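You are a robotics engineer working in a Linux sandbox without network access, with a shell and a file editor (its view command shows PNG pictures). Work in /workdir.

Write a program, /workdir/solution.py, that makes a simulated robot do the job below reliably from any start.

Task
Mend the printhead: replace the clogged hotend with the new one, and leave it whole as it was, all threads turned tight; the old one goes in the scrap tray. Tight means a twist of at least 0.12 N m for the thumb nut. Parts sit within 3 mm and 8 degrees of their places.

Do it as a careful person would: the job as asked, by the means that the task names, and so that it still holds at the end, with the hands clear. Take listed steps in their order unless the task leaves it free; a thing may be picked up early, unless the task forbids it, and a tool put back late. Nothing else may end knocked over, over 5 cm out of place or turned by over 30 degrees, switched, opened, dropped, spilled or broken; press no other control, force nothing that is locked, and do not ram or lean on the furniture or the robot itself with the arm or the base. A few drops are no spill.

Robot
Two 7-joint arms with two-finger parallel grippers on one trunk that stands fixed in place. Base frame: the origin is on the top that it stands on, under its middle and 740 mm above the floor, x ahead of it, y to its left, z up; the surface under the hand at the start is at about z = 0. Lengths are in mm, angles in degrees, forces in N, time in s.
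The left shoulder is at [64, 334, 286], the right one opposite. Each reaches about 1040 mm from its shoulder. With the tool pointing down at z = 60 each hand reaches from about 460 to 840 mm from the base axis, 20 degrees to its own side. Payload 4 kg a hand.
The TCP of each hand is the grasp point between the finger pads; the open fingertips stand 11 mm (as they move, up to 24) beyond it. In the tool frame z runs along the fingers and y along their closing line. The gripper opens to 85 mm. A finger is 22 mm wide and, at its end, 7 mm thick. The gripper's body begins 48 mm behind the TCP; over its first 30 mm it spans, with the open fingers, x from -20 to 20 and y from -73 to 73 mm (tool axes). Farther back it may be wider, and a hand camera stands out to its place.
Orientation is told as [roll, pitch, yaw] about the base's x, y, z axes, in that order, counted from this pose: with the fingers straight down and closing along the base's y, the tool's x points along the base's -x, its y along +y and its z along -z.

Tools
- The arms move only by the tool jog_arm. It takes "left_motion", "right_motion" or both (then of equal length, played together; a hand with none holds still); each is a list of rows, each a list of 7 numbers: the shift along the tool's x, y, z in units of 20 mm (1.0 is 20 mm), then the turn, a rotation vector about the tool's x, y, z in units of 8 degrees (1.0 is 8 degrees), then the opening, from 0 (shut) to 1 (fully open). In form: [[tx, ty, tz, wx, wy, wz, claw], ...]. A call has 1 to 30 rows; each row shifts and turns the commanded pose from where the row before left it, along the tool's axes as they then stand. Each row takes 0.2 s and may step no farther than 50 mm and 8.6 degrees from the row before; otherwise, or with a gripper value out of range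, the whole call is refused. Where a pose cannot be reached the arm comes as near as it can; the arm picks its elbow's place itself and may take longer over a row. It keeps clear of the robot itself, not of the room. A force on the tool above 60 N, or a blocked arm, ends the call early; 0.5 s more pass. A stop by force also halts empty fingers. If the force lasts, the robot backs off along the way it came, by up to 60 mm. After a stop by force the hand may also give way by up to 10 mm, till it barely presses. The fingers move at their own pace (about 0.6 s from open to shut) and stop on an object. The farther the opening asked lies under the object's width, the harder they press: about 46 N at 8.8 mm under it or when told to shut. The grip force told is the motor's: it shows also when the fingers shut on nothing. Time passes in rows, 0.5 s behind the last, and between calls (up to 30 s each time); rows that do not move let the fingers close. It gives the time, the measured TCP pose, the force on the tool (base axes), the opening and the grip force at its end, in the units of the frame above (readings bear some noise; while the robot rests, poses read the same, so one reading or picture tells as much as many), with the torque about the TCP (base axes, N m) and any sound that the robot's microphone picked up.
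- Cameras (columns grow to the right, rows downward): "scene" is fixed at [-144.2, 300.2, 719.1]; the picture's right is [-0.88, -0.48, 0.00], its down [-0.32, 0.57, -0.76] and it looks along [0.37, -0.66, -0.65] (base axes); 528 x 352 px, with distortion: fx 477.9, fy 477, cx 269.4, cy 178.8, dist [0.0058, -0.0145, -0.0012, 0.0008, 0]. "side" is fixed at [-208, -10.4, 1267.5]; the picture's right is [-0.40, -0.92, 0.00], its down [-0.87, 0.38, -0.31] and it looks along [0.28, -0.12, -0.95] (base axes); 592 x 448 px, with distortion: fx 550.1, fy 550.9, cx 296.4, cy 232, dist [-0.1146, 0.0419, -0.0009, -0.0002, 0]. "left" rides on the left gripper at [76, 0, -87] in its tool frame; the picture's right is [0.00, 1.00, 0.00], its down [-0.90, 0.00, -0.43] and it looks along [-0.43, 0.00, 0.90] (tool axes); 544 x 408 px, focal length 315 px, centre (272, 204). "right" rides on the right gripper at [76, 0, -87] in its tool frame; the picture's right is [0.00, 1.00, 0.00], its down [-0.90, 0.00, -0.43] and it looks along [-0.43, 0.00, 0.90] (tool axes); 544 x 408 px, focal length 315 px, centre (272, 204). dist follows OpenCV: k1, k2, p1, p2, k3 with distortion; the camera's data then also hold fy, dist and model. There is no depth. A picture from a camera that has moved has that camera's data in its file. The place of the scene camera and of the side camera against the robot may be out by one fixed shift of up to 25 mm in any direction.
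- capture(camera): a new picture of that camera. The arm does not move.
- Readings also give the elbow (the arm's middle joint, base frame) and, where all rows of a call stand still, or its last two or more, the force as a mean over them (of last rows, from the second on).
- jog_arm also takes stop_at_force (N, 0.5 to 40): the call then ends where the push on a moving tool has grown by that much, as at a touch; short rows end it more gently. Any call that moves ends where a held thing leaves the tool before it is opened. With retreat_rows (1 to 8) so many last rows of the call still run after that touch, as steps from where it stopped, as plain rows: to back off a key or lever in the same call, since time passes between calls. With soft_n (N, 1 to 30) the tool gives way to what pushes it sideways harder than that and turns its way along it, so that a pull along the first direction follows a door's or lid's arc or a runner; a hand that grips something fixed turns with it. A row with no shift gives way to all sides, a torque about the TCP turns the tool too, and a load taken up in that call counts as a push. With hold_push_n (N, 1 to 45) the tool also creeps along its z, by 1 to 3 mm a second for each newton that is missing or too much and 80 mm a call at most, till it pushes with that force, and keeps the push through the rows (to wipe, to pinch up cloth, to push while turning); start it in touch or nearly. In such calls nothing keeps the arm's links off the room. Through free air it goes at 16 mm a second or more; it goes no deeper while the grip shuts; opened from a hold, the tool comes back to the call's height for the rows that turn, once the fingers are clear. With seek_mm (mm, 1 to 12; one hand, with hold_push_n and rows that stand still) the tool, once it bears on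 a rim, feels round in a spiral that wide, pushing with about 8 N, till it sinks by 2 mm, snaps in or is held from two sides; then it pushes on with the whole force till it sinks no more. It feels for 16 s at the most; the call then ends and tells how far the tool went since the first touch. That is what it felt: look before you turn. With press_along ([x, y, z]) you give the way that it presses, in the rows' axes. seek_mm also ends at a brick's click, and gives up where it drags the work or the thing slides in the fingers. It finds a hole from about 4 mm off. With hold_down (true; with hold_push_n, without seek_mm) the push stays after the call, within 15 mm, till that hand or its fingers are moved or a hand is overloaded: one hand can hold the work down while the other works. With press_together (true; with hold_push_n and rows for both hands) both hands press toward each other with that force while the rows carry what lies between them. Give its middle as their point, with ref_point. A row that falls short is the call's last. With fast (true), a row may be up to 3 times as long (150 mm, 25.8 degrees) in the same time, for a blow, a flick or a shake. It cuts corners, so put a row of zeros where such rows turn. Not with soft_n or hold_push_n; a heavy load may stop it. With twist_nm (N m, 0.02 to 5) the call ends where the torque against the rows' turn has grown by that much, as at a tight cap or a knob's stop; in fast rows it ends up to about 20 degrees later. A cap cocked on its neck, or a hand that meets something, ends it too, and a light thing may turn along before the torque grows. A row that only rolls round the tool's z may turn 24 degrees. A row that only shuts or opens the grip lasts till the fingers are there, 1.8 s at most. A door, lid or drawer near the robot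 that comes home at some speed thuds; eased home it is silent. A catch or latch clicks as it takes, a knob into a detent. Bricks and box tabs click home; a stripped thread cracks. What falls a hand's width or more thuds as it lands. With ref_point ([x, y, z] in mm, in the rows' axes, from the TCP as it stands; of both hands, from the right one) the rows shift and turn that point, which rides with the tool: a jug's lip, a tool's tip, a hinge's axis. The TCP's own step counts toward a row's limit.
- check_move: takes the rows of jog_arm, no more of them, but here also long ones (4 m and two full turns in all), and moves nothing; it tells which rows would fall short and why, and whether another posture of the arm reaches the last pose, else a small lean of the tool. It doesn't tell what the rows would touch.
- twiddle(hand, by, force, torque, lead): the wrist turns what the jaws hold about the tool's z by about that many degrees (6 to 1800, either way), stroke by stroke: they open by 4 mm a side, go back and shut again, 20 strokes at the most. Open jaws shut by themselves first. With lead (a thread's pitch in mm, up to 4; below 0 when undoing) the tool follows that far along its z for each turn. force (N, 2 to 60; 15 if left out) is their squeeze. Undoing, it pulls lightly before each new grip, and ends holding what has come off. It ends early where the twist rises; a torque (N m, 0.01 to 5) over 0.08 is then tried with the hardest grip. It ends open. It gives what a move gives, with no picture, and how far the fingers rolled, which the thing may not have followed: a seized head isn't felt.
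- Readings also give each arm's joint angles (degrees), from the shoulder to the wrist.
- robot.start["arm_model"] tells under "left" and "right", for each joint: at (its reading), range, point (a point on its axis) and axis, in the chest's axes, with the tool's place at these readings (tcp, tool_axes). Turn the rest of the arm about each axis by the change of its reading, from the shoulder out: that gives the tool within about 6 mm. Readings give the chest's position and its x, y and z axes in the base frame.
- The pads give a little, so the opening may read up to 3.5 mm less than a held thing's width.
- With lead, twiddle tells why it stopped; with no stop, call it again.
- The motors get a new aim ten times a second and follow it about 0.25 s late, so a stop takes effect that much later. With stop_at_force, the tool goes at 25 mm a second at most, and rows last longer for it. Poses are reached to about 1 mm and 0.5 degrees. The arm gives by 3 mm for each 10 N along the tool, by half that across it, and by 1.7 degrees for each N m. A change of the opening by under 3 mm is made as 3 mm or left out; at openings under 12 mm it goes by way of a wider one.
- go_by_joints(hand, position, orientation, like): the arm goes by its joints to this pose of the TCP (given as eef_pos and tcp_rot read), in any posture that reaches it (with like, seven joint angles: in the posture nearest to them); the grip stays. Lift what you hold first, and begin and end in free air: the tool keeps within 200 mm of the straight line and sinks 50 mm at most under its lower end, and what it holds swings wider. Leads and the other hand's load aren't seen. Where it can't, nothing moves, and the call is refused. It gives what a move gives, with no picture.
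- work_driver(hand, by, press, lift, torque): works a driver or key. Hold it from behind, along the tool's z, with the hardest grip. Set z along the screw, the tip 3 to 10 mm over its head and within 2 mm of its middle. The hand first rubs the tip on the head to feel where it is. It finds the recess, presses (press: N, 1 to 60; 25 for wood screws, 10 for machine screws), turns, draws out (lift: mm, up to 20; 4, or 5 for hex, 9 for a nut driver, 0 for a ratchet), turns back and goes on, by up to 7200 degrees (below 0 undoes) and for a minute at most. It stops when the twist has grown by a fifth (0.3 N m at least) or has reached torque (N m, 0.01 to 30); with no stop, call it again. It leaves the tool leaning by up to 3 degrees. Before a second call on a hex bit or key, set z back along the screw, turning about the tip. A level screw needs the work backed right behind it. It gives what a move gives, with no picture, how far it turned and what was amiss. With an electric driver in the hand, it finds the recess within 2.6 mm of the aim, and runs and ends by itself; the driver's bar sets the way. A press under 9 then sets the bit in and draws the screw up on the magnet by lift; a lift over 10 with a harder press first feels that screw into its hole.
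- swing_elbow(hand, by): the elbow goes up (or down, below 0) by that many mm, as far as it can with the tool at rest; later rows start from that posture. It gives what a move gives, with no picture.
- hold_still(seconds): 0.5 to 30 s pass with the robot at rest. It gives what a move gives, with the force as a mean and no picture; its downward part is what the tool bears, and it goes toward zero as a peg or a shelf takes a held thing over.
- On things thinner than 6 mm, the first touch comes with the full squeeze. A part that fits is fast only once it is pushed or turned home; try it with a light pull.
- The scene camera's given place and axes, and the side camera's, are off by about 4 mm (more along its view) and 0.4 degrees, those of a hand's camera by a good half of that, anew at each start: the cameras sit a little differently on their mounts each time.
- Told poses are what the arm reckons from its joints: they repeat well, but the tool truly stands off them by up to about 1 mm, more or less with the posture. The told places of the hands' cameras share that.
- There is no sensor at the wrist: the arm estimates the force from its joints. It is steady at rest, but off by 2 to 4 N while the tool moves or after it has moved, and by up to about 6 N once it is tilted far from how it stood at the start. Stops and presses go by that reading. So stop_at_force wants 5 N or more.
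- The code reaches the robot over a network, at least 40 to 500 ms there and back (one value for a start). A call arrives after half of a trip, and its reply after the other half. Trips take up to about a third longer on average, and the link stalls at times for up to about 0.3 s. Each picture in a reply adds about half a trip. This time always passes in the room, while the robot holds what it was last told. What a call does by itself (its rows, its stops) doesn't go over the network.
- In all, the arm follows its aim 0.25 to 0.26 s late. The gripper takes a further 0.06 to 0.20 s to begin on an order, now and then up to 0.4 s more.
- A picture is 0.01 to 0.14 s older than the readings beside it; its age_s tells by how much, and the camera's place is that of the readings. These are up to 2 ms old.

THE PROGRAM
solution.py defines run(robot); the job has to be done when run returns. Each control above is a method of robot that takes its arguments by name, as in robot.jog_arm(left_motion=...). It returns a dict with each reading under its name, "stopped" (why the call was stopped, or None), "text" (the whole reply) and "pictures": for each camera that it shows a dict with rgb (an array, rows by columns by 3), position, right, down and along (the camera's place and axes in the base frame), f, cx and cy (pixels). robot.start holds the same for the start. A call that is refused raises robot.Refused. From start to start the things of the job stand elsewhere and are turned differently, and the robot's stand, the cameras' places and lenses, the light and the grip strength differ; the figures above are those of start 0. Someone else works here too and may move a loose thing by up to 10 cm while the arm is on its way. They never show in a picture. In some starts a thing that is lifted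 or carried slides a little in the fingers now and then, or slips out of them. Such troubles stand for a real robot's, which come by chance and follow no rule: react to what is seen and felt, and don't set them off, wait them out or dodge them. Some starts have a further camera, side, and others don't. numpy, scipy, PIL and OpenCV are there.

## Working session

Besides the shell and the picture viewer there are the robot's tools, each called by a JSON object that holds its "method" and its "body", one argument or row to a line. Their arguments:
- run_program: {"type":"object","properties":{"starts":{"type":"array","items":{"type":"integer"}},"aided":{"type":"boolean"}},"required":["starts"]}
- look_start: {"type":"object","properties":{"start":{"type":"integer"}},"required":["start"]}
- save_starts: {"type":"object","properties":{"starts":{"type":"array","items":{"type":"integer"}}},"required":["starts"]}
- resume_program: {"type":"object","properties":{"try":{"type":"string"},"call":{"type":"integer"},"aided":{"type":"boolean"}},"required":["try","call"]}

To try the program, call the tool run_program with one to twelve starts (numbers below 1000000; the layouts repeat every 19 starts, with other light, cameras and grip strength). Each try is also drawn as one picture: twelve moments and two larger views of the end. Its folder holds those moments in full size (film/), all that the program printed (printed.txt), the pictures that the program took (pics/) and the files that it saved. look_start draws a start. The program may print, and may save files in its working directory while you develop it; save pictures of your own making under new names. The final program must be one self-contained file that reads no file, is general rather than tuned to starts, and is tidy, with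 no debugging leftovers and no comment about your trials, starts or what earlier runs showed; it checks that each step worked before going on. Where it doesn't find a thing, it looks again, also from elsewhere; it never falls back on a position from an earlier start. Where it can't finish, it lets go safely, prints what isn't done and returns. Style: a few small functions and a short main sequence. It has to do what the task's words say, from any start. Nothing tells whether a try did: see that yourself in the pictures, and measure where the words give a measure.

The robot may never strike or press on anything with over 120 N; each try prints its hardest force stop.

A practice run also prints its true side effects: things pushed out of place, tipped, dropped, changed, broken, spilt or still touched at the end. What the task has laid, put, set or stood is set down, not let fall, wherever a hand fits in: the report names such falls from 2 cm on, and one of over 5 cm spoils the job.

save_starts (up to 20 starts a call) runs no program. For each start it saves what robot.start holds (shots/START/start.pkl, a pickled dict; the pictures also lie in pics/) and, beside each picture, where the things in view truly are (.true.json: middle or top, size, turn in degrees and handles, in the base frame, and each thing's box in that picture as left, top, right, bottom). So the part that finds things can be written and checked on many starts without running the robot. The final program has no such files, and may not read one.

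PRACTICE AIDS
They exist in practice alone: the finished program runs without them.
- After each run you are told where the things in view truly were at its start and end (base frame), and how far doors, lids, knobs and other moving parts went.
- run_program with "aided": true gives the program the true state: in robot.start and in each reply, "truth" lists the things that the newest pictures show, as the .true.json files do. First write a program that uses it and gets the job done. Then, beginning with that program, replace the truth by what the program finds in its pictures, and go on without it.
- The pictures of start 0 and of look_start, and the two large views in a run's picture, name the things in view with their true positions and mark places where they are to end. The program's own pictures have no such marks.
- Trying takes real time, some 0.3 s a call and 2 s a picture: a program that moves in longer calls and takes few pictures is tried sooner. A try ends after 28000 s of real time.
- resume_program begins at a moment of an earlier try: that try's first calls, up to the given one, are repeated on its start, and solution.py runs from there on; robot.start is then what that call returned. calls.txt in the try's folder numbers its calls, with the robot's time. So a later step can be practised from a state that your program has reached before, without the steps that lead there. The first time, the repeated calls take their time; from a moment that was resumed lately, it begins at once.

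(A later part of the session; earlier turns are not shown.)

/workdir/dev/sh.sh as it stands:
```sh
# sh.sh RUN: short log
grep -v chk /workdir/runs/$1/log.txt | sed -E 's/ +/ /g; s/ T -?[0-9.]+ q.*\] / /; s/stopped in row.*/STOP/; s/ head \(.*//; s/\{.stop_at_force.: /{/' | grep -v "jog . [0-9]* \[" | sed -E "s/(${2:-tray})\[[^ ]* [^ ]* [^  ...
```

{"method": "run_program", "body": {
  "starts": [224,225,226,227,228,229,230,231,232,233,234,235],
  "aided": false
}}

```text
start 224: the program ran to its end; ended at 1329 s after 813 calls; force stops 0; side effects: none; picture: runs/034_start224/film.png
truly, at the start (base frame, mm): new hotend middle [-2.0, -231.0, 7.0], turned 163.0 degrees; fan cover middle [120.0, -50.0, 61.0], turned -90.0 degrees; thumb nut middle [120.0, -16.0, 72.0], turned -90.0 degrees; thumb nut middle [120.0, -84.0, 72.0], turned -90.0 degrees; clogged hotend middle [108.0, -50.0, 43.0], turned -90.0 degrees; scrap top [176.0, -289.0, 4.0], turned -79.0 degrees; leaflet middle [373.0, -25.0, 133.0], turned -98.0 degrees; tape measure middle [470.0, 250.0, 33.0], turned 82.0 degrees
truly, at the end (base frame, mm): new hotend middle [108.0, -50.0, 43.0], turned -90.0 degrees; hotend clamp middle [121.0, -49.0, 52.0], turned -90.0 degrees; fan cover middle [121.0, -51.0, 61.0], turned -90.0 degrees; thumb nut middle [120.0, -16.0, 73.0], turned -38.0 degrees; thumb nut middle [120.0, -84.0, 72.0], turned -20.0 degrees; clogged hotend middle [177.0, -289.0, 11.0], turned -79.0 degrees; scrap top [176.0, -289.0, 4.0], turned -79.0 degrees; parts rest middle [122.0, 154.0, 6.0], turned -54.0 degrees; leaflet middle [373.0, -25.0, 133.0], turned -98.0 degrees; tape measure middle [470.0, 250.0, 33.0], turned 82.0 degrees
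trying again: the hotend clamp is not in the fingers

start 225: the program ran to its end; ended at 1050 s after 689 calls; force stops 0; side effects: none; picture: runs/034_start225/film.png
truly, at the start (base frame, mm): new hotend middle [0.0, -209.0, 7.0], turned 65.0 degrees; fan cover middle [170.0, -100.0, 61.0], turned -90.0 degrees; thumb nut middle [170.0, -66.0, 72.0], turned -90.0 degrees; thumb nut middle [170.0, -134.0, 72.0], turned -90.0 degrees; clogged hotend middle [158.0, -100.0, 43.0], turned -90.0 degrees; scrap top [181.0, -256.0, 4.0], turned -81.0 degrees; leaflet middle [467.0, -143.0, 133.0], turned -105.0 degrees; tape measure middle [520.0, 200.0, 33.0], turned 82.0 degrees; parts rest middle [186.0, 32.0, 6.0], turned -110.0 degrees
truly, at the end (base frame, mm): new hotend middle [158.0, -100.0, 43.0], turned -90.0 degrees; hotend clamp middle [171.0, -100.0, 53.0], turned -90.0 degrees; fan cover middle [170.0, -100.0, 61.0], turned -90.0 degrees; thumb nut middle [170.0, -66.0, 73.0], turned 143.0 degrees; thumb nut middle [170.0, -134.0, 72.0], turned -13.0 degrees; clogged hotend middle [180.0, -257.0, 11.0], turned -36.0 degrees; scrap top [181.0, -256.0, 4.0], turned -81.0 degrees; black plug middle [170.0, 411.0, 6.0], turned -90.0 degrees; parts rest middle [186.0, 32.0, 6.0], turned -110.0 degrees

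start 226: the program ran to its end; ended at 1618 s after 1117 calls; force stops 0; side effects: none; picture: runs/034_start226/film.png
truly, at the start (base frame, mm): new hotend middle [3.0, -434.0, 7.0], turned 171.0 degrees; hotend clamp middle [170.0, -300.0, 52.0], turned -90.0 degrees; fan cover middle [170.0, -300.0, 61.0], turned -90.0 degrees; thumb nut middle [170.0, -266.0, 72.0], turned -90.0 degrees; thumb nut middle [170.0, -334.0, 72.0], turned -90.0 degrees; clogged hotend middle [158.0, -300.0, 43.0], turned -90.0 degrees; scrap top [216.0, -538.0, 4.0], turned -105.0 degrees; leaflet middle [436.0, -354.0, 133.0], turned -90.0 degrees; scrap tray middle [216.0, -538.0, 11.0], turned -105.0 degrees; tape measure middle [520.0, 0.0, 33.0], turned 82.0 degrees
truly, at the end (base frame, mm): new hotend middle [158.0, -299.0, 43.0], turned -90.0 degrees; hotend clamp middle [170.0, -301.0, 52.0], turned -90.0 degrees; fan cover middle [170.0, -300.0, 61.0], turned -91.0 degrees; thumb nut middle [170.0, -266.0, 73.0], turned -58.0 degrees; thumb nut middle [170.0, -334.0, 72.0], turned -102.0 degrees; clogged hotend middle [214.0, -538.0, 11.0], turned -151.0 degrees; scrap top [216.0, -538.0, 4.0], turned -105.0 degrees; black plug middle [170.0, 211.0, 6.0], turned -90.0 degrees; black plug middle [170.0, 259.0, 6.0], turned -90.0 degrees; scrap tray middle [216.0, -538.0, 11.0], turned -105.0 degrees; black lead middle [49.0, 235.0, 3.0]

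start 227: the program ran to its end; ended at 918 s after 584 calls; force stops 0; side effects: none; picture: runs/034_start227/film.png
truly, at the start (base frame, mm): new hotend middle [155.0, -289.0, 7.0], turned -166.0 degrees; hotend clamp middle [170.0, -100.0, 52.0], turned -90.0 degrees; fan cover middle [170.0, -100.0, 61.0], turned -90.0 degrees; thumb nut middle [170.0, -66.0, 72.0], turned -90.0 degrees; thumb nut middle [170.0, -134.0, 72.0], turned -90.0 degrees; clogged hotend middle [158.0, -100.0, 43.0], turned -90.0 degrees; scrap top [260.0, -281.0, 4.0], turned -73.0 degrees; leaflet middle [481.0, -163.0, 133.0], turned -92.0 degrees; tape measure middle [520.0, 200.0, 33.0], turned 82.0 degrees; parts rest middle [259.0, 80.0, 6.0], turned -125.0 degrees
truly, at the end (base frame, mm): new hotend middle [158.0, -101.0, 43.0], turned -90.0 degrees; hotend clamp middle [169.0, -100.0, 53.0], turned -90.0 degrees; fan cover middle [169.0, -101.0, 61.0], turned -90.0 degrees; thumb nut middle [170.0, -66.0, 73.0], turned -98.0 degrees; thumb nut middle [170.0, -134.0, 75.0], turned -88.0 degrees; clogged hotend middle [258.0, -283.0, 11.0], turned 152.0 degrees; scrap top [260.0, -281.0, 4.0], turned -73.0 degrees; parts rest middle [259.0, 80.0, 6.0], turned -125.0 degrees; black plug middle [170.0, 411.0, 6.0], turned -90.0 degrees
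Stopped: row 1 steps farther than a row can; nothing moved. Not done: tighten the right thumb nut; tighten the left thumb nut; check the right thumb nut; check the left thumb nut; stand clear.

start 228: the program ran to its end; ended at 1104 s after 724 calls; force stops 0; side effects: none; picture: runs/034_start228/film.png
truly, at the start (base frame, mm): new hotend middle [70.0, -163.0, 7.0], turned -57.0 degrees; hotend clamp middle [170.0, -100.0, 52.0], turned -90.0 degrees; fan cover middle [170.0, -100.0, 61.0], turned -90.0 degrees; thumb nut middle [170.0, -66.0, 72.0], turned -90.0 degrees; thumb nut middle [170.0, -134.0, 72.0], turned -90.0 degrees; clogged hotend middle [158.0, -100.0, 43.0], turned -90.0 degrees; scrap top [190.0, -301.0, 4.0], turned -68.0 degrees; leaflet middle [416.0, -192.0, 133.0], turned -98.0 degrees; tape measure middle [520.0, 200.0, 33.0], turned 82.0 degrees; scrap tray middle [190.0, -301.0, 11.0], turned -68.0 degrees
truly, at the end (base frame, mm): new hotend middle [158.0, -99.0, 43.0], turned -91.0 degrees; hotend clamp middle [170.0, -100.0, 52.0], turned -91.0 degrees; fan cover middle [170.0, -100.0, 61.0], turned -91.0 degrees; thumb nut middle [170.0, -66.0, 73.0], turned 116.0 degrees; thumb nut middle [170.0, -134.0, 72.0], turned -15.0 degrees; clogged hotend middle [188.0, -299.0, 11.0], turned -112.0 degrees; scrap top [190.0, -302.0, 4.0], turned -68.0 degrees; parts rest middle [169.0, 47.0, 6.0], turned -108.0 degrees; black plug middle [170.0, 411.0, 6.0], turned -90.0 degrees

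start 229: the program ran to its end; ended at 1042 s after 709 calls; force stops 0; side effects: none; picture: runs/034_start229/film.png
truly, at the start (base frame, mm): new hotend middle [80.0, -166.0, 7.0], turned -160.0 degrees; hotend clamp middle [120.0, -50.0, 52.0], turned -90.0 degrees; fan cover middle [120.0, -50.0, 61.0], turned -90.0 degrees; thumb nut middle [120.0, -16.0, 72.0], turned -90.0 degrees; thumb nut middle [120.0, -84.0, 72.0], turned -90.0 degrees; clogged hotend middle [108.0, -50.0, 43.0], turned -90.0 degrees; scrap top [186.0, -219.0, 4.0], turned -96.0 degrees; leaflet middle [364.0, -152.0, 133.0], turned -93.0 degrees; tape measure middle [470.0, 250.0, 33.0], turned 82.0 degrees
truly, at the end (base frame, mm): new hotend middle [109.0, -49.0, 43.0], turned -90.0 degrees; hotend clamp middle [120.0, -50.0, 52.0], turned -90.0 degrees; fan cover middle [120.0, -50.0, 61.0], turned -90.0 degrees; thumb nut middle [120.0, -16.0, 73.0], turned -48.0 degrees; thumb nut middle [120.0, -84.0, 72.0], turned -12.0 degrees; clogged hotend middle [186.0, -218.0, 11.0], turned 84.0 degrees; scrap top [186.0, -220.0, 4.0], turned -96.0 degrees; tape measure middle [470.0, 250.0, 33.0], turned 82.0 degrees

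start 230: the program ran to its end; ended at 1075 s after 755 calls; force stops 0; side effects: none; picture: runs/034_start230/film.png
truly, at the start (base frame, mm): new hotend middle [133.0, -262.0, 7.0], turned -17.0 degrees; fan cover middle [170.0, -100.0, 61.0], turned -90.0 degrees; thumb nut middle [170.0, -66.0, 72.0], turned -90.0 degrees; thumb nut middle [170.0, -134.0, 72.0], turned -90.0 degrees; clogged hotend middle [158.0, -100.0, 43.0], turned -90.0 degrees; scrap top [243.0, -329.0, 4.0], turned -98.0 degrees; leaflet middle [453.0, -106.0, 133.0], turned -98.0 degrees; scrap tray middle [243.0, -329.0, 11.0], turned -98.0 degrees; tape measure middle [520.0, 200.0, 33.0], turned 82.0 degrees
truly, at the end (base frame, mm): new hotend middle [159.0, -100.0, 43.0], turned -90.0 degrees; hotend clamp middle [170.0, -100.0, 52.0], turned -91.0 degrees; fan cover middle [170.0, -101.0, 61.0], turned -91.0 degrees; thumb nut middle [170.0, -66.0, 73.0], turned 126.0 degrees; thumb nut middle [170.0, -134.0, 72.0], turned -21.0 degrees; clogged hotend middle [243.0, -330.0, 11.0], turned 128.0 degrees; scrap top [243.0, -329.0, 4.0], turned -98.0 degrees; parts rest middle [210.0, 115.0, 6.0], turned -125.0 degrees

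start 231: the program ran to its end; ended at 951 s after 671 calls; force stops 0; side effects: none; picture: runs/034_start231/film.png
truly, at the start (base frame, mm): new hotend middle [39.0, -120.0, 7.0], turned 112.0 degrees; fan cover middle [170.0, -100.0, 61.0], turned -90.0 degrees; thumb nut middle [170.0, -66.0, 72.0], turned -90.0 degrees; thumb nut middle [170.0, -134.0, 72.0], turned -90.0 degrees; clogged hotend middle [158.0, -100.0, 43.0], turned -90.0 degrees; scrap top [178.0, -251.0, 4.0], turned -174.0 degrees; leaflet middle [397.0, -92.0, 133.0], turned -92.0 degrees; tape measure middle [520.0, 200.0, 33.0], turned 82.0 degrees
truly, at the end (base frame, mm): new hotend middle [158.0, -100.0, 43.0], turned -90.0 degrees; hotend clamp middle [170.0, -101.0, 52.0], turned -90.0 degrees; fan cover middle [170.0, -101.0, 61.0], turned -90.0 degrees; thumb nut middle [170.0, -66.0, 73.0], turned 121.0 degrees; thumb nut middle [170.0, -134.0, 72.0], turned -40.0 degrees; clogged hotend middle [180.0, -253.0, 11.0], turned -85.0 degrees; scrap top [178.0, -252.0, 4.0], turned -174.0 degrees; black plug middle [170.0, 411.0, 6.0], turned -90.0 degrees; parts rest middle [160.0, 29.0, 6.0], turned -74.0 degrees

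start 232: the program ran to its end; ended at 1664 s after 999 calls; force stops 0; side effects: none; picture: runs/034_start232/film.png
truly, at the start (base frame, mm): new hotend middle [241.0, -589.0, 7.0], turned -69.0 degrees; fan cover middle [170.0, -300.0, 61.0], turned -90.0 degrees; thumb nut middle [170.0, -266.0, 72.0], turned -90.0 degrees; thumb nut middle [170.0, -334.0, 72.0], turned -90.0 degrees; clogged hotend middle [158.0, -300.0, 43.0], turned -90.0 degrees; scrap top [298.0, -430.0, 4.0], turned 4.0 degrees; leaflet middle [503.0, -329.0, 133.0], turned -89.0 degrees; scrap tray middle [298.0, -430.0, 11.0], turned 4.0 degrees; tape measure middle [520.0, 0.0, 33.0], turned 82.0 degrees
truly, at the end (base frame, mm): new hotend middle [159.0, -300.0, 43.0], turned -90.0 degrees; hotend clamp middle [170.0, -301.0, 52.0], turned -91.0 degrees; fan cover middle [171.0, -301.0, 61.0], turned -90.0 degrees; thumb nut middle [170.0, -266.0, 73.0], turned 72.0 degrees; thumb nut middle [170.0, -334.0, 72.0], turned -103.0 degrees; clogged hotend middle [295.0, -430.0, 11.0], turned 49.0 degrees; scrap top [298.0, -430.0, 4.0], turned 4.0 degrees; black plug middle [170.0, 211.0, 6.0], turned -90.0 degrees; black plug middle [170.0, 259.0, 6.0], turned -90.0 degrees; black lead middle [49.0, 235.0, 3.0]

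start 233: the program ran to its end; ended at 932 s after 689 calls; force stops 0; side effects: none; picture: runs/034_start233/film.png
truly, at the start (base frame, mm): new hotend middle [56.0, -130.0, 7.0], turned -94.0 degrees; fan cover middle [170.0, -100.0, 61.0], turned -90.0 degrees; thumb nut middle [170.0, -66.0, 72.0], turned -90.0 degrees; thumb nut middle [170.0, -134.0, 72.0], turned -90.0 degrees; clogged hotend middle [158.0, -100.0, 43.0], turned -90.0 degrees; scrap top [195.0, -277.0, 4.0], turned -109.0 degrees; leaflet middle [446.0, -200.0, 133.0], turned -97.0 degrees; tape measure middle [520.0, 200.0, 33.0], turned 82.0 degrees; parts rest middle [249.0, 103.0, 6.0], turned -101.0 degrees; scrap tray middle [195.0, -277.0, 11.0], turned -109.0 degrees
truly, at the end (base frame, mm): new hotend middle [158.0, -100.0, 43.0], turned -91.0 degrees; hotend clamp middle [170.0, -100.0, 52.0], turned -90.0 degrees; fan cover middle [171.0, -100.0, 61.0], turned -90.0 degrees; thumb nut middle [170.0, -66.0, 73.0], turned 125.0 degrees; thumb nut middle [170.0, -134.0, 72.0], turned -13.0 degrees; clogged hotend middle [195.0, -279.0, 11.0], turned -109.0 degrees; scrap top [195.0, -277.0, 4.0], turned -109.0 degrees; parts rest middle [249.0, 103.0, 6.0], turned -101.0 degrees; black plug middle [170.0, 411.0, 6.0], turned -90.0 degrees

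start 234: the program ran to its end; ended at 1223 s after 677 calls; force stops 0; side effects: none; picture: runs/034_start234/film.png
truly, at the start (base frame, mm): new hotend middle [105.0, -215.0, 7.0], turned -136.0 degrees; fan cover middle [170.0, -100.0, 61.0], turned -90.0 degrees; thumb nut middle [170.0, -66.0, 72.0], turned -90.0 degrees; thumb nut middle [170.0, -134.0, 72.0], turned -90.0 degrees; clogged hotend middle [158.0, -100.0, 43.0], turned -90.0 degrees; scrap top [219.0, -249.0, 4.0], turned -115.0 degrees; leaflet middle [450.0, -194.0, 133.0], turned -85.0 degrees; tape measure middle [520.0, 200.0, 33.0], turned 82.0 degrees; parts rest middle [263.0, 103.0, 6.0], turned -107.0 degrees
truly, at the end (base frame, mm): new hotend middle [159.0, -100.0, 43.0], turned -90.0 degrees; hotend clamp middle [170.0, -101.0, 52.0], turned -90.0 degrees; fan cover middle [170.0, -100.0, 61.0], turned -90.0 degrees; thumb nut middle [170.0, -66.0, 72.0], turned 96.0 degrees; thumb nut middle [170.0, -134.0, 72.0], turned 25.0 degrees; clogged hotend middle [218.0, -249.0, 11.0], turned 66.0 degrees; scrap top [219.0, -249.0, 4.0], turned -115.0 degrees; parts rest middle [263.0, 103.0, 6.0], turned -107.0 degrees

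start 235: the program ran to its end; ended at 1699 s after 1244 calls; force stops 0; side effects: none; picture: runs/034_start235/film.png
truly, at the start (base frame, mm): new hotend middle [66.0, -590.0, 7.0], turned 110.0 degrees; hotend clamp middle [170.0, -300.0, 52.0], turned -90.0 degrees; fan cover middle [170.0, -300.0, 61.0], turned -90.0 degrees; thumb nut middle [170.0, -266.0, 72.0], turned -90.0 degrees; thumb nut middle [170.0, -334.0, 72.0], turned -90.0 degrees; clogged hotend middle [158.0, -300.0, 43.0], turned -90.0 degrees; scrap top [220.0, -494.0, 4.0], turned 82.0 degrees; tape measure middle [520.0, 0.0, 33.0], turned 82.0 degrees; leaflet middle [465.0, -355.0, 133.0], turned -75.0 degrees; scrap tray middle [220.0, -494.0, 11.0], turned 82.0 degrees; parts rest middle [189.0, -175.0, 6.0], turned -74.0 degrees
truly, at the end (base frame, mm): new hotend middle [157.0, -299.0, 43.0], turned -90.0 degrees; hotend clamp middle [171.0, -300.0, 52.0], turned -90.0 degrees; fan cover middle [171.0, -300.0, 61.0], turned -90.0 degrees; thumb nut middle [170.0, -266.0, 73.0], turned 76.0 degrees; thumb nut middle [170.0, -334.0, 72.0], turned -121.0 degrees; clogged hotend middle [222.0, -475.0, 11.0], turned -8.0 degrees; scrap top [220.0, -494.0, 4.0], turned 82.0 degrees; black plug middle [170.0, 211.0, 6.0], turned -90.0 degrees; black plug middle [170.0, 259.0, 6.0], turned -90.0 degrees; scrap tray middle [220.0, -494.0, 11.0], turned 82.0 degrees; black lead middle [49.0, 235.0, 3.0]
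trying again: the hand met something beside the right thumb nut
trying again: the hand met something beside the right thumb nut
trying again: the hand met something beside the right thumb nut
trying again: the fan cover is not in the fingers
trying again: the hand met something beside the right thumb nut
trying again: the hand met something beside the right thumb nut
trying again: the hand met something beside the right thumb nut
```

```bash
cd /workdir; grep -v chk runs/034_start227/log.txt | grep -B14 -A6 REFUSED | sed -E 's/ +/ /g; s/\{.stop_at_force.: /{/' | cut -c1-250
```

```text
 883.7 < stroke 180.00000000000017 | 
 885.0 jog l 1 [169.0, -133.1, 92.6] [0.1, 0.0, -22.4] g 28.0 0.1 F [0.4, -0.9, 0.4] T 0.14 q [38, 62, -74, 96, 62, 73, 75] 
 888.4 jog l 11 [168.6, -133.0, 93.5] [0.1, -0.3, 157.7] g 28.0 0.0 F [-0.9, -0.4, -0.3] T 0.18 q [108, 46, 53, 99, -43, 58, -16] 
 889.7 jog l 1 [168.8, -133.0, 93.4] [0.1, -0.3, 157.6] g 17.2 48.0 F [-0.8, -0.5, -0.2] T 0.19 q [108, 46, 53, 99, -43, 58, -16] 
 889.7 > stroke right thumb nut {'limit': 0.4}
 892.8 jog l 9 {'twist_nm': 0.4} [171.4, -133.6, 92.4] [-0.1, -0.4, -22.4] g 17.2 47.7 F [1.6, 0.0, 0.2] T 0.2 q [38, 62, -74, 96, 63, 73, 75] 
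 892.8 < stroke 180.00000000000017 | 
 894.1 jog l 1 [169.0, -132.7, 92.9] [0.0, 0.0, -22.4] g 28.0 0.0 F [-1.2, -1.6, 0.2] T 0.23 q [38, 62, -74, 96, 62, 73, 75] 
 898.3 jog l 11 [168.7, -132.5, 92.9] [-0.1, -0.2, 157.6] g 28.0 0.0 F [-0.4, -1.8, 0.0] T -0.05 q [109, 46, 53, 99, -43, 58, -16] 
 900.5 jog l 1 [168.7, -132.6, 93.0] [0.0, -0.2, 157.6] g 17.2 47.7 F [-0.7, -3.1, 0.7] T -0.04 q [109, 46, 53, 99, -43, 58, -16] 
 900.5 > stroke right thumb nut {'limit': 0.4}
 905.2 jog l 9 {'twist_nm': 0.4} [171.5, -133.5, 92.3] [0.0, -0.3, -13.2] g 17.2 47.8 F [0.0, 1.6, 0.4] T 0.11 q [40, 58, -68, 96, 58, 68, 69] stopped in row 9 (left hand): the torque grew by the amount asked; the commanded pose is now the measured o
 905.2 < stroke 180.00000000000017 | 
 906.5 jog l 1 [171.5, -133.6, 92.3] [0.1, -0.3, -13.2] g 28.0 0.1 F [0.5, -0.8, 0.2] T 0.08 q [40, 58, -68, 96, 58, 68, 69] 
 906.5 REFUSED jog_arm row 1 steps farther than a row can; nothing moved
 906.5 > let_go 
 906.5 > back_off 
 907.8 jog l 1 [171.4, -133.7, 125.1] [0.0, -0.4, -13.2] g 28.0 0.1 F [-0.4, -0.5, 0.7] T 0.15 q [39, 55, -70, 94, 55, 71, 71] 
 915.1 jog l 30 [259.9, 205.2, 389.9] [0.0, 0.2, 164.3] g 28.0 0.0 F [-0.8, -1.6, 1.3] T 0.12 q [-35, -17, -45, 99, -12, 92, 7] 
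 916.2 jog l 2 [249.0, 230.0, 389.8] [0.2, 0.2, -180.0] g 28.0 0.1 F [-0.5, -1.0, 0.4] T 0.11 q [-40, -21, -40, 102, -14, 94, 1] 
 917.8 jog l 1 [249.1, 230.6, 390.5] [0.1, 0.2, 180.0] g 84.8 0.0 F [-0.1, -1.6, 0.3] T 0.22 q [-40, -21, -40, 101, -14, 94, 1] 
```

```bash
cd /workdir; grep -n '!!' runs/034_start235/log.txt | cut -c1-120; grep -v chk runs/034_start235/log.txt | grep -m1 -B16 -A3 '!!' | sed -E 's/ +/ /g; s/\{.stop_at_force.: /{/' | cut -c1-250
```

```text
212: 257.1 < unscrew !! the hand met something beside the right thumb nut | 
243: 280.1 < unscrew !! the hand met something beside the right thumb nut | 
270: 298.6 < unscrew !! the hand met something beside the right thumb nut | 
764: 930.6 < pick !! the fan cover is not in the fingers | 
990:1191.0 < start_thread !! the hand met something beside the right thumb nut | 
991:1191.0 < run_down !! the hand met something beside the right thumb nut | 
1345:1616.9 < felt_twist !! the hand met something beside the right thumb nut | 
1346:1616.9 < run_down !! the hand met something beside the right thumb nut | 
1378:1640.3 < felt_twist !! the hand met something beside the right thumb nut | 
1379:1640.3 < run_down !! the hand met something beside the right thumb nut | 
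 240.6 pic 9 
 240.6 confirm left thumb nut (124.4 -108.1 0.0 y0.2 t0) moved 0.4 like 1.00 
 240.6 > bring right thumb nut free_places 
 240.6 > unscrew right thumb nut 
 240.6 > reach_for right thumb nut 
 247.6 jog l 22 [172.8, -332.5, 124.8] [-0.3, 0.1, -179.8] g 28.4 0.0 F [2.1, -0.8, 1.1] T 0.27 q [74, 61, -21, 40, 18, 80, -88] 
 249.2 jog l 1 [172.8, -332.5, 124.9] [-0.3, 0.1, -179.8] g 28.4 0.1 F [2.0, -0.8, 1.1] T 0.27 q [74, 61, -21, 40, 18, 80, -88] 
 250.0 jog l 1 [172.8, -332.5, 124.9] [-0.3, 0.1, -179.8] g 28.4 0.0 F [2.0, -0.8, 1.1] T 0.28 q [74, 61, -21, 40, 18, 80, -88] 
 250.0 pic 10 
 250.0 confirm right thumb nut (171.3 -332.7 67.0 y0.2 t0) moved 0.6 like 0.94 
 251.6 jog l 4 {8} [172.1, -332.0, 104.6] [-0.3, 0.1, -179.8] g 28.4 0.0 F [-0.1, -0.6, 2.3] T 0.27 q [73, 62, -22, 42, 20, 77, -89] 
 253.4 jog l 6 {7} [172.4, -331.7, 91.8] [-0.3, 0.1, -179.8] g 28.4 0.1 F [0.9, -1.7, 2.5] T 0.22 q [73, 63, -22, 43, 20, 76, -89] 
 254.2 jog l 1 {8} [172.3, -331.9, 92.3] [-0.3, 0.1, -179.8] g 28.4 0.0 F [0.9, -1.6, 2.6] T 0.22 q [73, 63, -22, 43, 20, 76, -89] 
 255.0 jog l 1 {7} [172.3, -331.9, 92.3] [-0.3, 0.1, -179.8] g 28.4 0.1 F [0.9, -1.6, 2.5] T 0.23 q [73, 63, -22, 43, 20, 76, -89] 
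 255.8 jog l 1 [172.3, -331.9, 92.2] [-0.3, 0.1, -179.8] g 28.4 0.0 F [0.9, -1.6, 2.5] T 0.23 q [73, 63, -22, 43, 20, 76, -89] 
 257.1 jog l 5 [172.4, -331.9, 92.3] [-0.3, 0.1, 179.4] g 28.4 0.1 F [0.9, -1.5, 2.4] T 0.17 q [73, 63, -22, 43, 20, 76, -88] 
 257.1 < unscrew !! the hand met something beside the right thumb nut | 
 257.1 > recover right thumb nut 
 257.1 > back_off 
 258.4 jog l 1 [172.2, -332.3, 125.1] [-0.3, 0.1, 179.4] g 28.4 0.1 F [2.0, -1.0, 2.3] T 0.18 q [71, 63, -30, 40, 26, 81, -90] 
```

```bash
cd /workdir; sed -n '213,300p' runs/034_start235/log.txt | sed -E 's/ +/ /g; s/\{.stop_at_force.: /{/; s/ F \[[^]]*\] T [-0-9.]*//; s/ head .*//' | cut -c1-150 | grep -vE 'pic|spot|> (rec|back|sea)'; echo ...;  sed -n '975,991p;1330,1346p' runs/034_start235/log.txt | sed -E 's/ +/ /g; s/\{.stop_at_force.: /{/; s/ F \[[^]]*\] T [-0-9.]*//; s/ head .*//' | cut -c1-150
```

```text
 258.4 jog l 1 [172.2, -332.3, 125.1] [-0.3, 0.1, 179.4] g 28.4 0.1 q [71, 63, -30, 40, 26, 81, -90] 
 258.4 chk (row 5: joint 4 at its end (1 is at the shoulder); short by 13.0 mm and 0.0 degrees; anoth
 260.3 jog l 4 [181.4, -292.2, 189.9] [0.1, 0.1, 179.9] g 28.4 0.1 q [68, 53, -30, 49, 24, 82, -90] 
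 261.5 jog l 1 [181.6, -292.3, 190.4] [0.0, 0.1, 179.9] g 60.5 0.0 q [68, 53, -30, 48, 24, 82, -90] 
 262.3 jog l 1 [181.5, -292.3, 190.3] [0.0, 0.1, 179.9] g 60.5 0.1 q [68, 53, -30, 48, 24, 82, -90] 
 264.1 jog l 4 [200.1, -302.9, 190.0] [0.0, 0.1, 149.7] g 60.5 0.0 q [66, 57, -37, 43, 30, 86, -60] 
 264.9 jog l 1 [200.1, -302.9, 190.1] [0.0, 0.1, 149.8] g 60.5 0.1 q [66, 57, -36, 43, 30, 86, -60] 
 265.7 jog l 1 [200.1, -302.9, 190.2] [0.0, 0.1, 149.8] g 60.5 0.1 q [66, 57, -36, 43, 30, 86, -60] 
 265.7 > unscrew right thumb nut 
 265.7 > reach_for right thumb nut 
 265.7 chk (row 7: the arm would meet the robot's body; short by 25.0 mm and 0.0 degrees; no clear po
 265.7 chk (row 20: the arm would meet the robot's body; short by 25.0 mm and 0.0 degrees; no clear p
 265.7 chk (row 7: the arm would meet the robot's body; short by 25.0 mm and 0.0 degrees; no clear po
 265.7 chk (row 20: the arm would meet the robot's body; short by 25.0 mm and 0.0 degrees; no clear p
 271.9 jog l 22 [171.6, -333.2, 125.0] [0.0, 0.0, -179.9] g 28.4 0.0 q [72, 62, -26, 40, 23, 80, -89] 
 272.8 jog l 1 [172.1, -332.9, 125.4] [0.3, 0.1, -179.9] g 28.4 0.1 q [72, 62, -26, 41, 23, 79, -90] 
 273.6 jog l 1 [172.1, -333.0, 125.5] [0.3, 0.1, -179.9] g 28.4 0.0 q [72, 62, -26, 41, 23, 79, -90] 
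 273.6 confirm right thumb nut (171.5 -332.9 67.0 y0.0 t0) moved 0.3 like 0.93 
 276.3 jog l 4 {8} [172.2, -332.6, 104.7] [0.3, 0.1, -179.9] g 28.4 0.2 q [65, 69, -55, 42, 50, 84, -99] 
 278.1 jog l 6 {7} [171.7, -333.3, 92.6] [0.3, 0.1, -179.9] g 28.4 0.0 q [65, 69, -54, 43, 50, 82, -100] 
 278.9 jog l 1 [171.7, -333.4, 93.3] [0.3, 0.1, -179.9] g 28.4 0.0 q [65, 69, -54, 43, 50, 82, -100] 
 280.1 jog l 5 [171.6, -333.5, 93.4] [0.3, 0.1, 178.6] g 28.4 0.0 q [65, 69, -55, 43, 50, 82, -98] 
 280.1 < unscrew !! the hand met something beside the right thumb nut | 
 281.4 jog l 1 [172.0, -332.6, 124.3] [0.2, 0.0, 178.6] g 28.4 0.1 q [64, 70, -64, 40, 58, 89, -99] 
 281.4 chk (row 5: joint 4 at its end (1 is at the shoulder); short by 12.0 mm and 0.0 degrees; anoth
 283.3 jog l 4 [182.4, -292.3, 190.4] [-0.1, 0.1, 179.9] g 28.4 0.0 q [59, 63, -66, 47, 54, 92, -102] 
 284.6 jog l 1 [182.1, -292.5, 190.0] [-0.3, 0.1, -179.6] g 60.5 0.2 q [60, 63, -66, 47, 54, 92, -102] 
 285.4 jog l 1 [182.1, -292.5, 190.0] [-0.3, 0.1, -179.6] g 60.5 0.0 q [60, 63, -66, 47, 54, 92, -102] 
 287.2 jog l 4 [200.8, -303.2, 190.3] [-0.3, -0.4, 149.9] g 60.5 0.1 q [60, 65, -69, 41, 59, 96, -69] 
 288.0 jog l 1 [201.0, -303.2, 190.4] [-0.3, -0.3, 150.1] g 60.5 0.0 q [60, 65, -69, 41, 58, 95, -69] 
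 288.8 jog l 1 [201.0, -303.2, 190.4] [-0.3, -0.3, 150.1] g 60.5 0.0 q [60, 65, -69, 41, 58, 95, -69] 
 288.8 > unscrew right thumb nut 
 288.8 > reach_for right thumb nut 
 291.4 jog l 6 [172.2, -331.9, 125.5] [0.0, 0.0, -179.5] g 28.4 0.1 q [64, 70, -64, 40, 58, 89, -101] 
 292.2 jog l 1 [172.3, -332.0, 124.4] [0.0, -0.1, -179.5] g 28.4 0.1 q [64, 70, -64, 40, 58, 89, -101] 
 293.0 jog l 1 [172.3, -332.0, 124.6] [0.0, -0.1, -179.5] g 28.4 0.0 q [64, 70, -64, 40, 58, 89, -101] 
 293.0 confirm right thumb nut (170.9 -333.1 67.0 y0.0 t0) moved 0.2 like 0.92 
 294.6 jog l 4 {8} [172.1, -332.0, 104.4] [-0.1, -0.1, -179.5] g 28.4 0.0 q [64, 71, -64, 42, 58, 87, -102] 
 296.4 jog l 6 {7} [172.2, -332.0, 92.9] [-0.1, -0.1, -179.5] g 28.4 0.2 q [64, 72, -63, 43, 58, 86, -102] 
 297.2 jog l 1 [172.1, -332.2, 93.4] [0.0, -0.1, -179.6] g 28.4 0.1 q [64, 72, -63, 43, 58, 86, -102] 
 298.6 jog l 5 [172.0, -332.1, 93.3] [-0.1, -0.1, 175.9] g 28.4 0.1 q [63, 73, -66, 42, 61, 87, -98] 
 298.6 < unscrew !! the hand met something beside the right thumb nut | 
 302.3 jog l 1 [171.8, -331.5, 124.5] [-0.1, -0.2, 175.5] g 28.4 0.0 q [70, 91, -136, 40, 129, 117, -96] 
 302.3 chk (row 5: joint 4 at its end (1 is at the shoulder); short by 10.0 mm and 0.0 degrees; anoth
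 304.3 jog l 4 [181.1, -292.9, 189.6] [0.3, 0.0, 179.9] g 28.4 0.0 q [61, 82, -119, 48, 104, 117, -108] 
 305.5 jog l 1 [181.0, -292.8, 189.5] [0.1, -0.1, 179.9] g 60.5 0.0 q [61, 82, -119, 48, 104, 117, -108] 
 306.3 jog l 1 [181.0, -292.8, 189.5] [0.1, -0.1, 179.9] g 60.5 0.0 q [61, 82, -119, 48, 104, 117, -108] 
 308.2 jog l 4 [199.8, -303.2, 190.0] [0.0, 0.1, 149.8] g 60.5 0.0 q [60, 76, -103, 42, 90, 109, -74] 
 309.0 jog l 1 [199.4, -303.3, 189.8] [0.0, 0.1, 149.8] g 60.5 0.1 q [60, 76, -103, 42, 90, 109, -74] 
 309.8 jog l 1 [199.4, -303.2, 189.8] [0.0, 0.1, 149.8] g 60.5 0.1 q [60, 76, -103, 42, 90, 109, -74] 
 309.8 > unscrew right thumb nut 
 309.8 > reach_for right thumb nut 
 309.8 chk (row 7: the arm would meet the robot's body; short by 25.0 mm and 0.0 degrees; no clear po
 309.8 chk (row 20: the arm would meet the robot's body; short by 25.0 mm and 0.0 degrees; another po
 309.8 chk (row 23: the arm would meet the robot's body; short by 27.0 mm and 0.0 degrees; no clear p
 309.8 chk (row 10: the arm would meet the robot's body; short by 28.0 mm and 0.0 degrees; no clear p
 309.8 chk (row 23: the arm would meet the robot's body; short by 28.0 mm and 0.0 degrees; no clear p
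 309.8 chk (row 25: the arm would meet the other arm; short by 35.0 mm and 0.0 degrees; no clear post
 313.8 jog l 9 [174.0, -330.8, 125.3] [0.0, -8.0, -157.6] g 28.4 0.1 q [58, 80, -96, 44, 80, 96, -127] 
 314.6 jog l 1 [174.3, -330.6, 124.8] [-0.1, -8.0, -157.5] g 28.4 0.1 q [58, 80, -96, 44, 80, 96, -127] 
 315.4 jog l 1 [174.3, -330.6, 125.0] [-0.1, -8.0, -157.5] g 28.4 0.1 q [58, 80, -96, 44, 80, 96, -126] 
 315.4 confirm right thumb nut (170.8 -333.1 67.0 y0.0 t0) moved 0.3 like 0.97 
 317.0 jog l 4 {8} [174.8, -330.8, 105.7] [-0.1, -8.0, -157.5] g 28.4 0.1 q [58, 81, -95, 45, 81, 94, -127] 
 318.8 jog l 6 {7} [174.3, -331.2, 93.1] [-0.1, -8.0, -157.5] g 28.4 0.0 q [57, 82, -94, 46, 81, 93, -127] 
...
1174.8 chk (row 26: the arm would meet the robot's body; short by 25.0 mm and 0.0 degrees; no clear p
1174.8 chk (row 2: the arm would meet the robot's body; short by 8.0 mm and 6.0 degrees; another post
1174.8 chk (row 4: the arm would meet the robot's body; short by 2.0 mm and 3.0 degrees; another post
1174.8 chk (row 3: the arm would meet the robot's body; short by 6.0 mm and 8.0 degrees; no clear pos
1174.8 chk (row 26: the arm would meet the robot's body; short by 25.0 mm and 0.0 degrees; no clear p
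1182.3 jog l 27 [171.4, -332.7, 124.6] [-0.1, -0.3, 180.0] g 27.5 0.1 q [72, 62, -28, 40, 25, 81, -90] 
1183.1 jog l 1 [171.7, -332.3, 124.9] [0.0, -0.2, 180.0] g 27.5 0.1 q [72, 62, -28, 40, 25, 80, -90] 
1183.9 jog l 1 [171.7, -332.3, 124.9] [0.0, -0.3, 180.0] g 27.5 0.1 q [72, 62, -28, 40, 25, 80, -90] 
1183.9 pic 45 
1183.9 confirm right thumb nut (171.3 -332.9 71.8 y0.2 t0) moved 0.2 like 0.93 
1187.2 jog l 4 {8} [172.0, -332.4, 104.7] [0.0, -0.3, -180.0] g 27.5 0.1 q [63, 73, -71, 41, 65, 90, -103] 
1189.0 jog l 6 {7} [171.6, -332.6, 92.7] [0.0, -0.3, -180.0] g 27.5 0.1 q [63, 76, -77, 42, 71, 91, -104] 
1189.0 > start_thread right thumb nut 
1189.8 jog l 1 [171.4, -332.7, 93.0] [0.0, -0.2, 180.0] g 27.5 0.0 q [63, 76, -77, 42, 71, 91, -104] 
1191.0 jog l 5 [171.4, -332.6, 92.9] [0.0, -0.3, 180.0] g 27.5 0.0 q [63, 76, -77, 42, 71, 91, -104] 
1191.0 < start_thread !! the hand met something beside the right thumb nut | 
1191.0 < run_down !! the hand met something beside the right thumb nut | 
1606.4 jog l 1 [172.2, -264.4, 92.2] [-0.1, 0.3, -146.4] g 28.4 0.0 q [98, 56, 42, 67, -36, 69, -90] 
1607.2 jog l 1 [171.9, -264.8, 125.5] [0.0, 0.3, -146.4] g 28.4 0.1 q [98, 53, 43, 65, -35, 73, -91] 
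1607.2 > screw_down right thumb nut {'tighten': True}
1607.2 > run_down right thumb nut 
1607.2 > reach_for right thumb nut 
1609.2 jog l 4 [172.1, -333.1, 125.0] [-0.3, 0.1, -179.6] g 28.4 0.1 q [90, 62, 35, 41, -30, 82, -68] 
1610.0 jog l 1 [172.4, -332.5, 124.2] [-0.2, 0.1, -179.4] g 28.4 0.0 q [90, 62, 35, 42, -30, 82, -68] 
1610.8 jog l 1 [172.4, -332.6, 124.3] [-0.2, 0.1, -179.4] g 28.4 0.1 q [90, 62, 35, 42, -30, 82, -68] 
1610.8 pic 50 
1610.8 confirm right thumb nut (171.4 -332.6 67.0 y0.2 t0) moved 0.4 like 0.91 
1613.1 jog l 4 {8} [172.4, -332.3, 104.3] [-0.3, 0.1, -179.4] g 28.4 0.0 q [87, 61, 22, 43, -19, 77, -72] 
1614.9 jog l 6 {7} [172.8, -332.6, 92.5] [-0.3, 0.1, -179.4] g 28.4 0.1 q [87, 62, 21, 44, -19, 76, -72] 
1614.9 > felt_twist right thumb nut 
1615.7 jog l 1 [172.8, -332.7, 92.9] [-0.2, 0.1, -179.4] g 28.4 0.0 q [87, 62, 21, 44, -19, 76, -72] 
1616.9 jog l 5 [172.8, -332.6, 92.7] [-0.2, 0.1, -178.9] g 28.4 0.0 q [87, 62, 21, 44, -19, 76, -72] 
1616.9 < felt_twist !! the hand met something beside the right thumb nut | 
1616.9 < run_down !! the hand met something beside the right thumb nut | 
```

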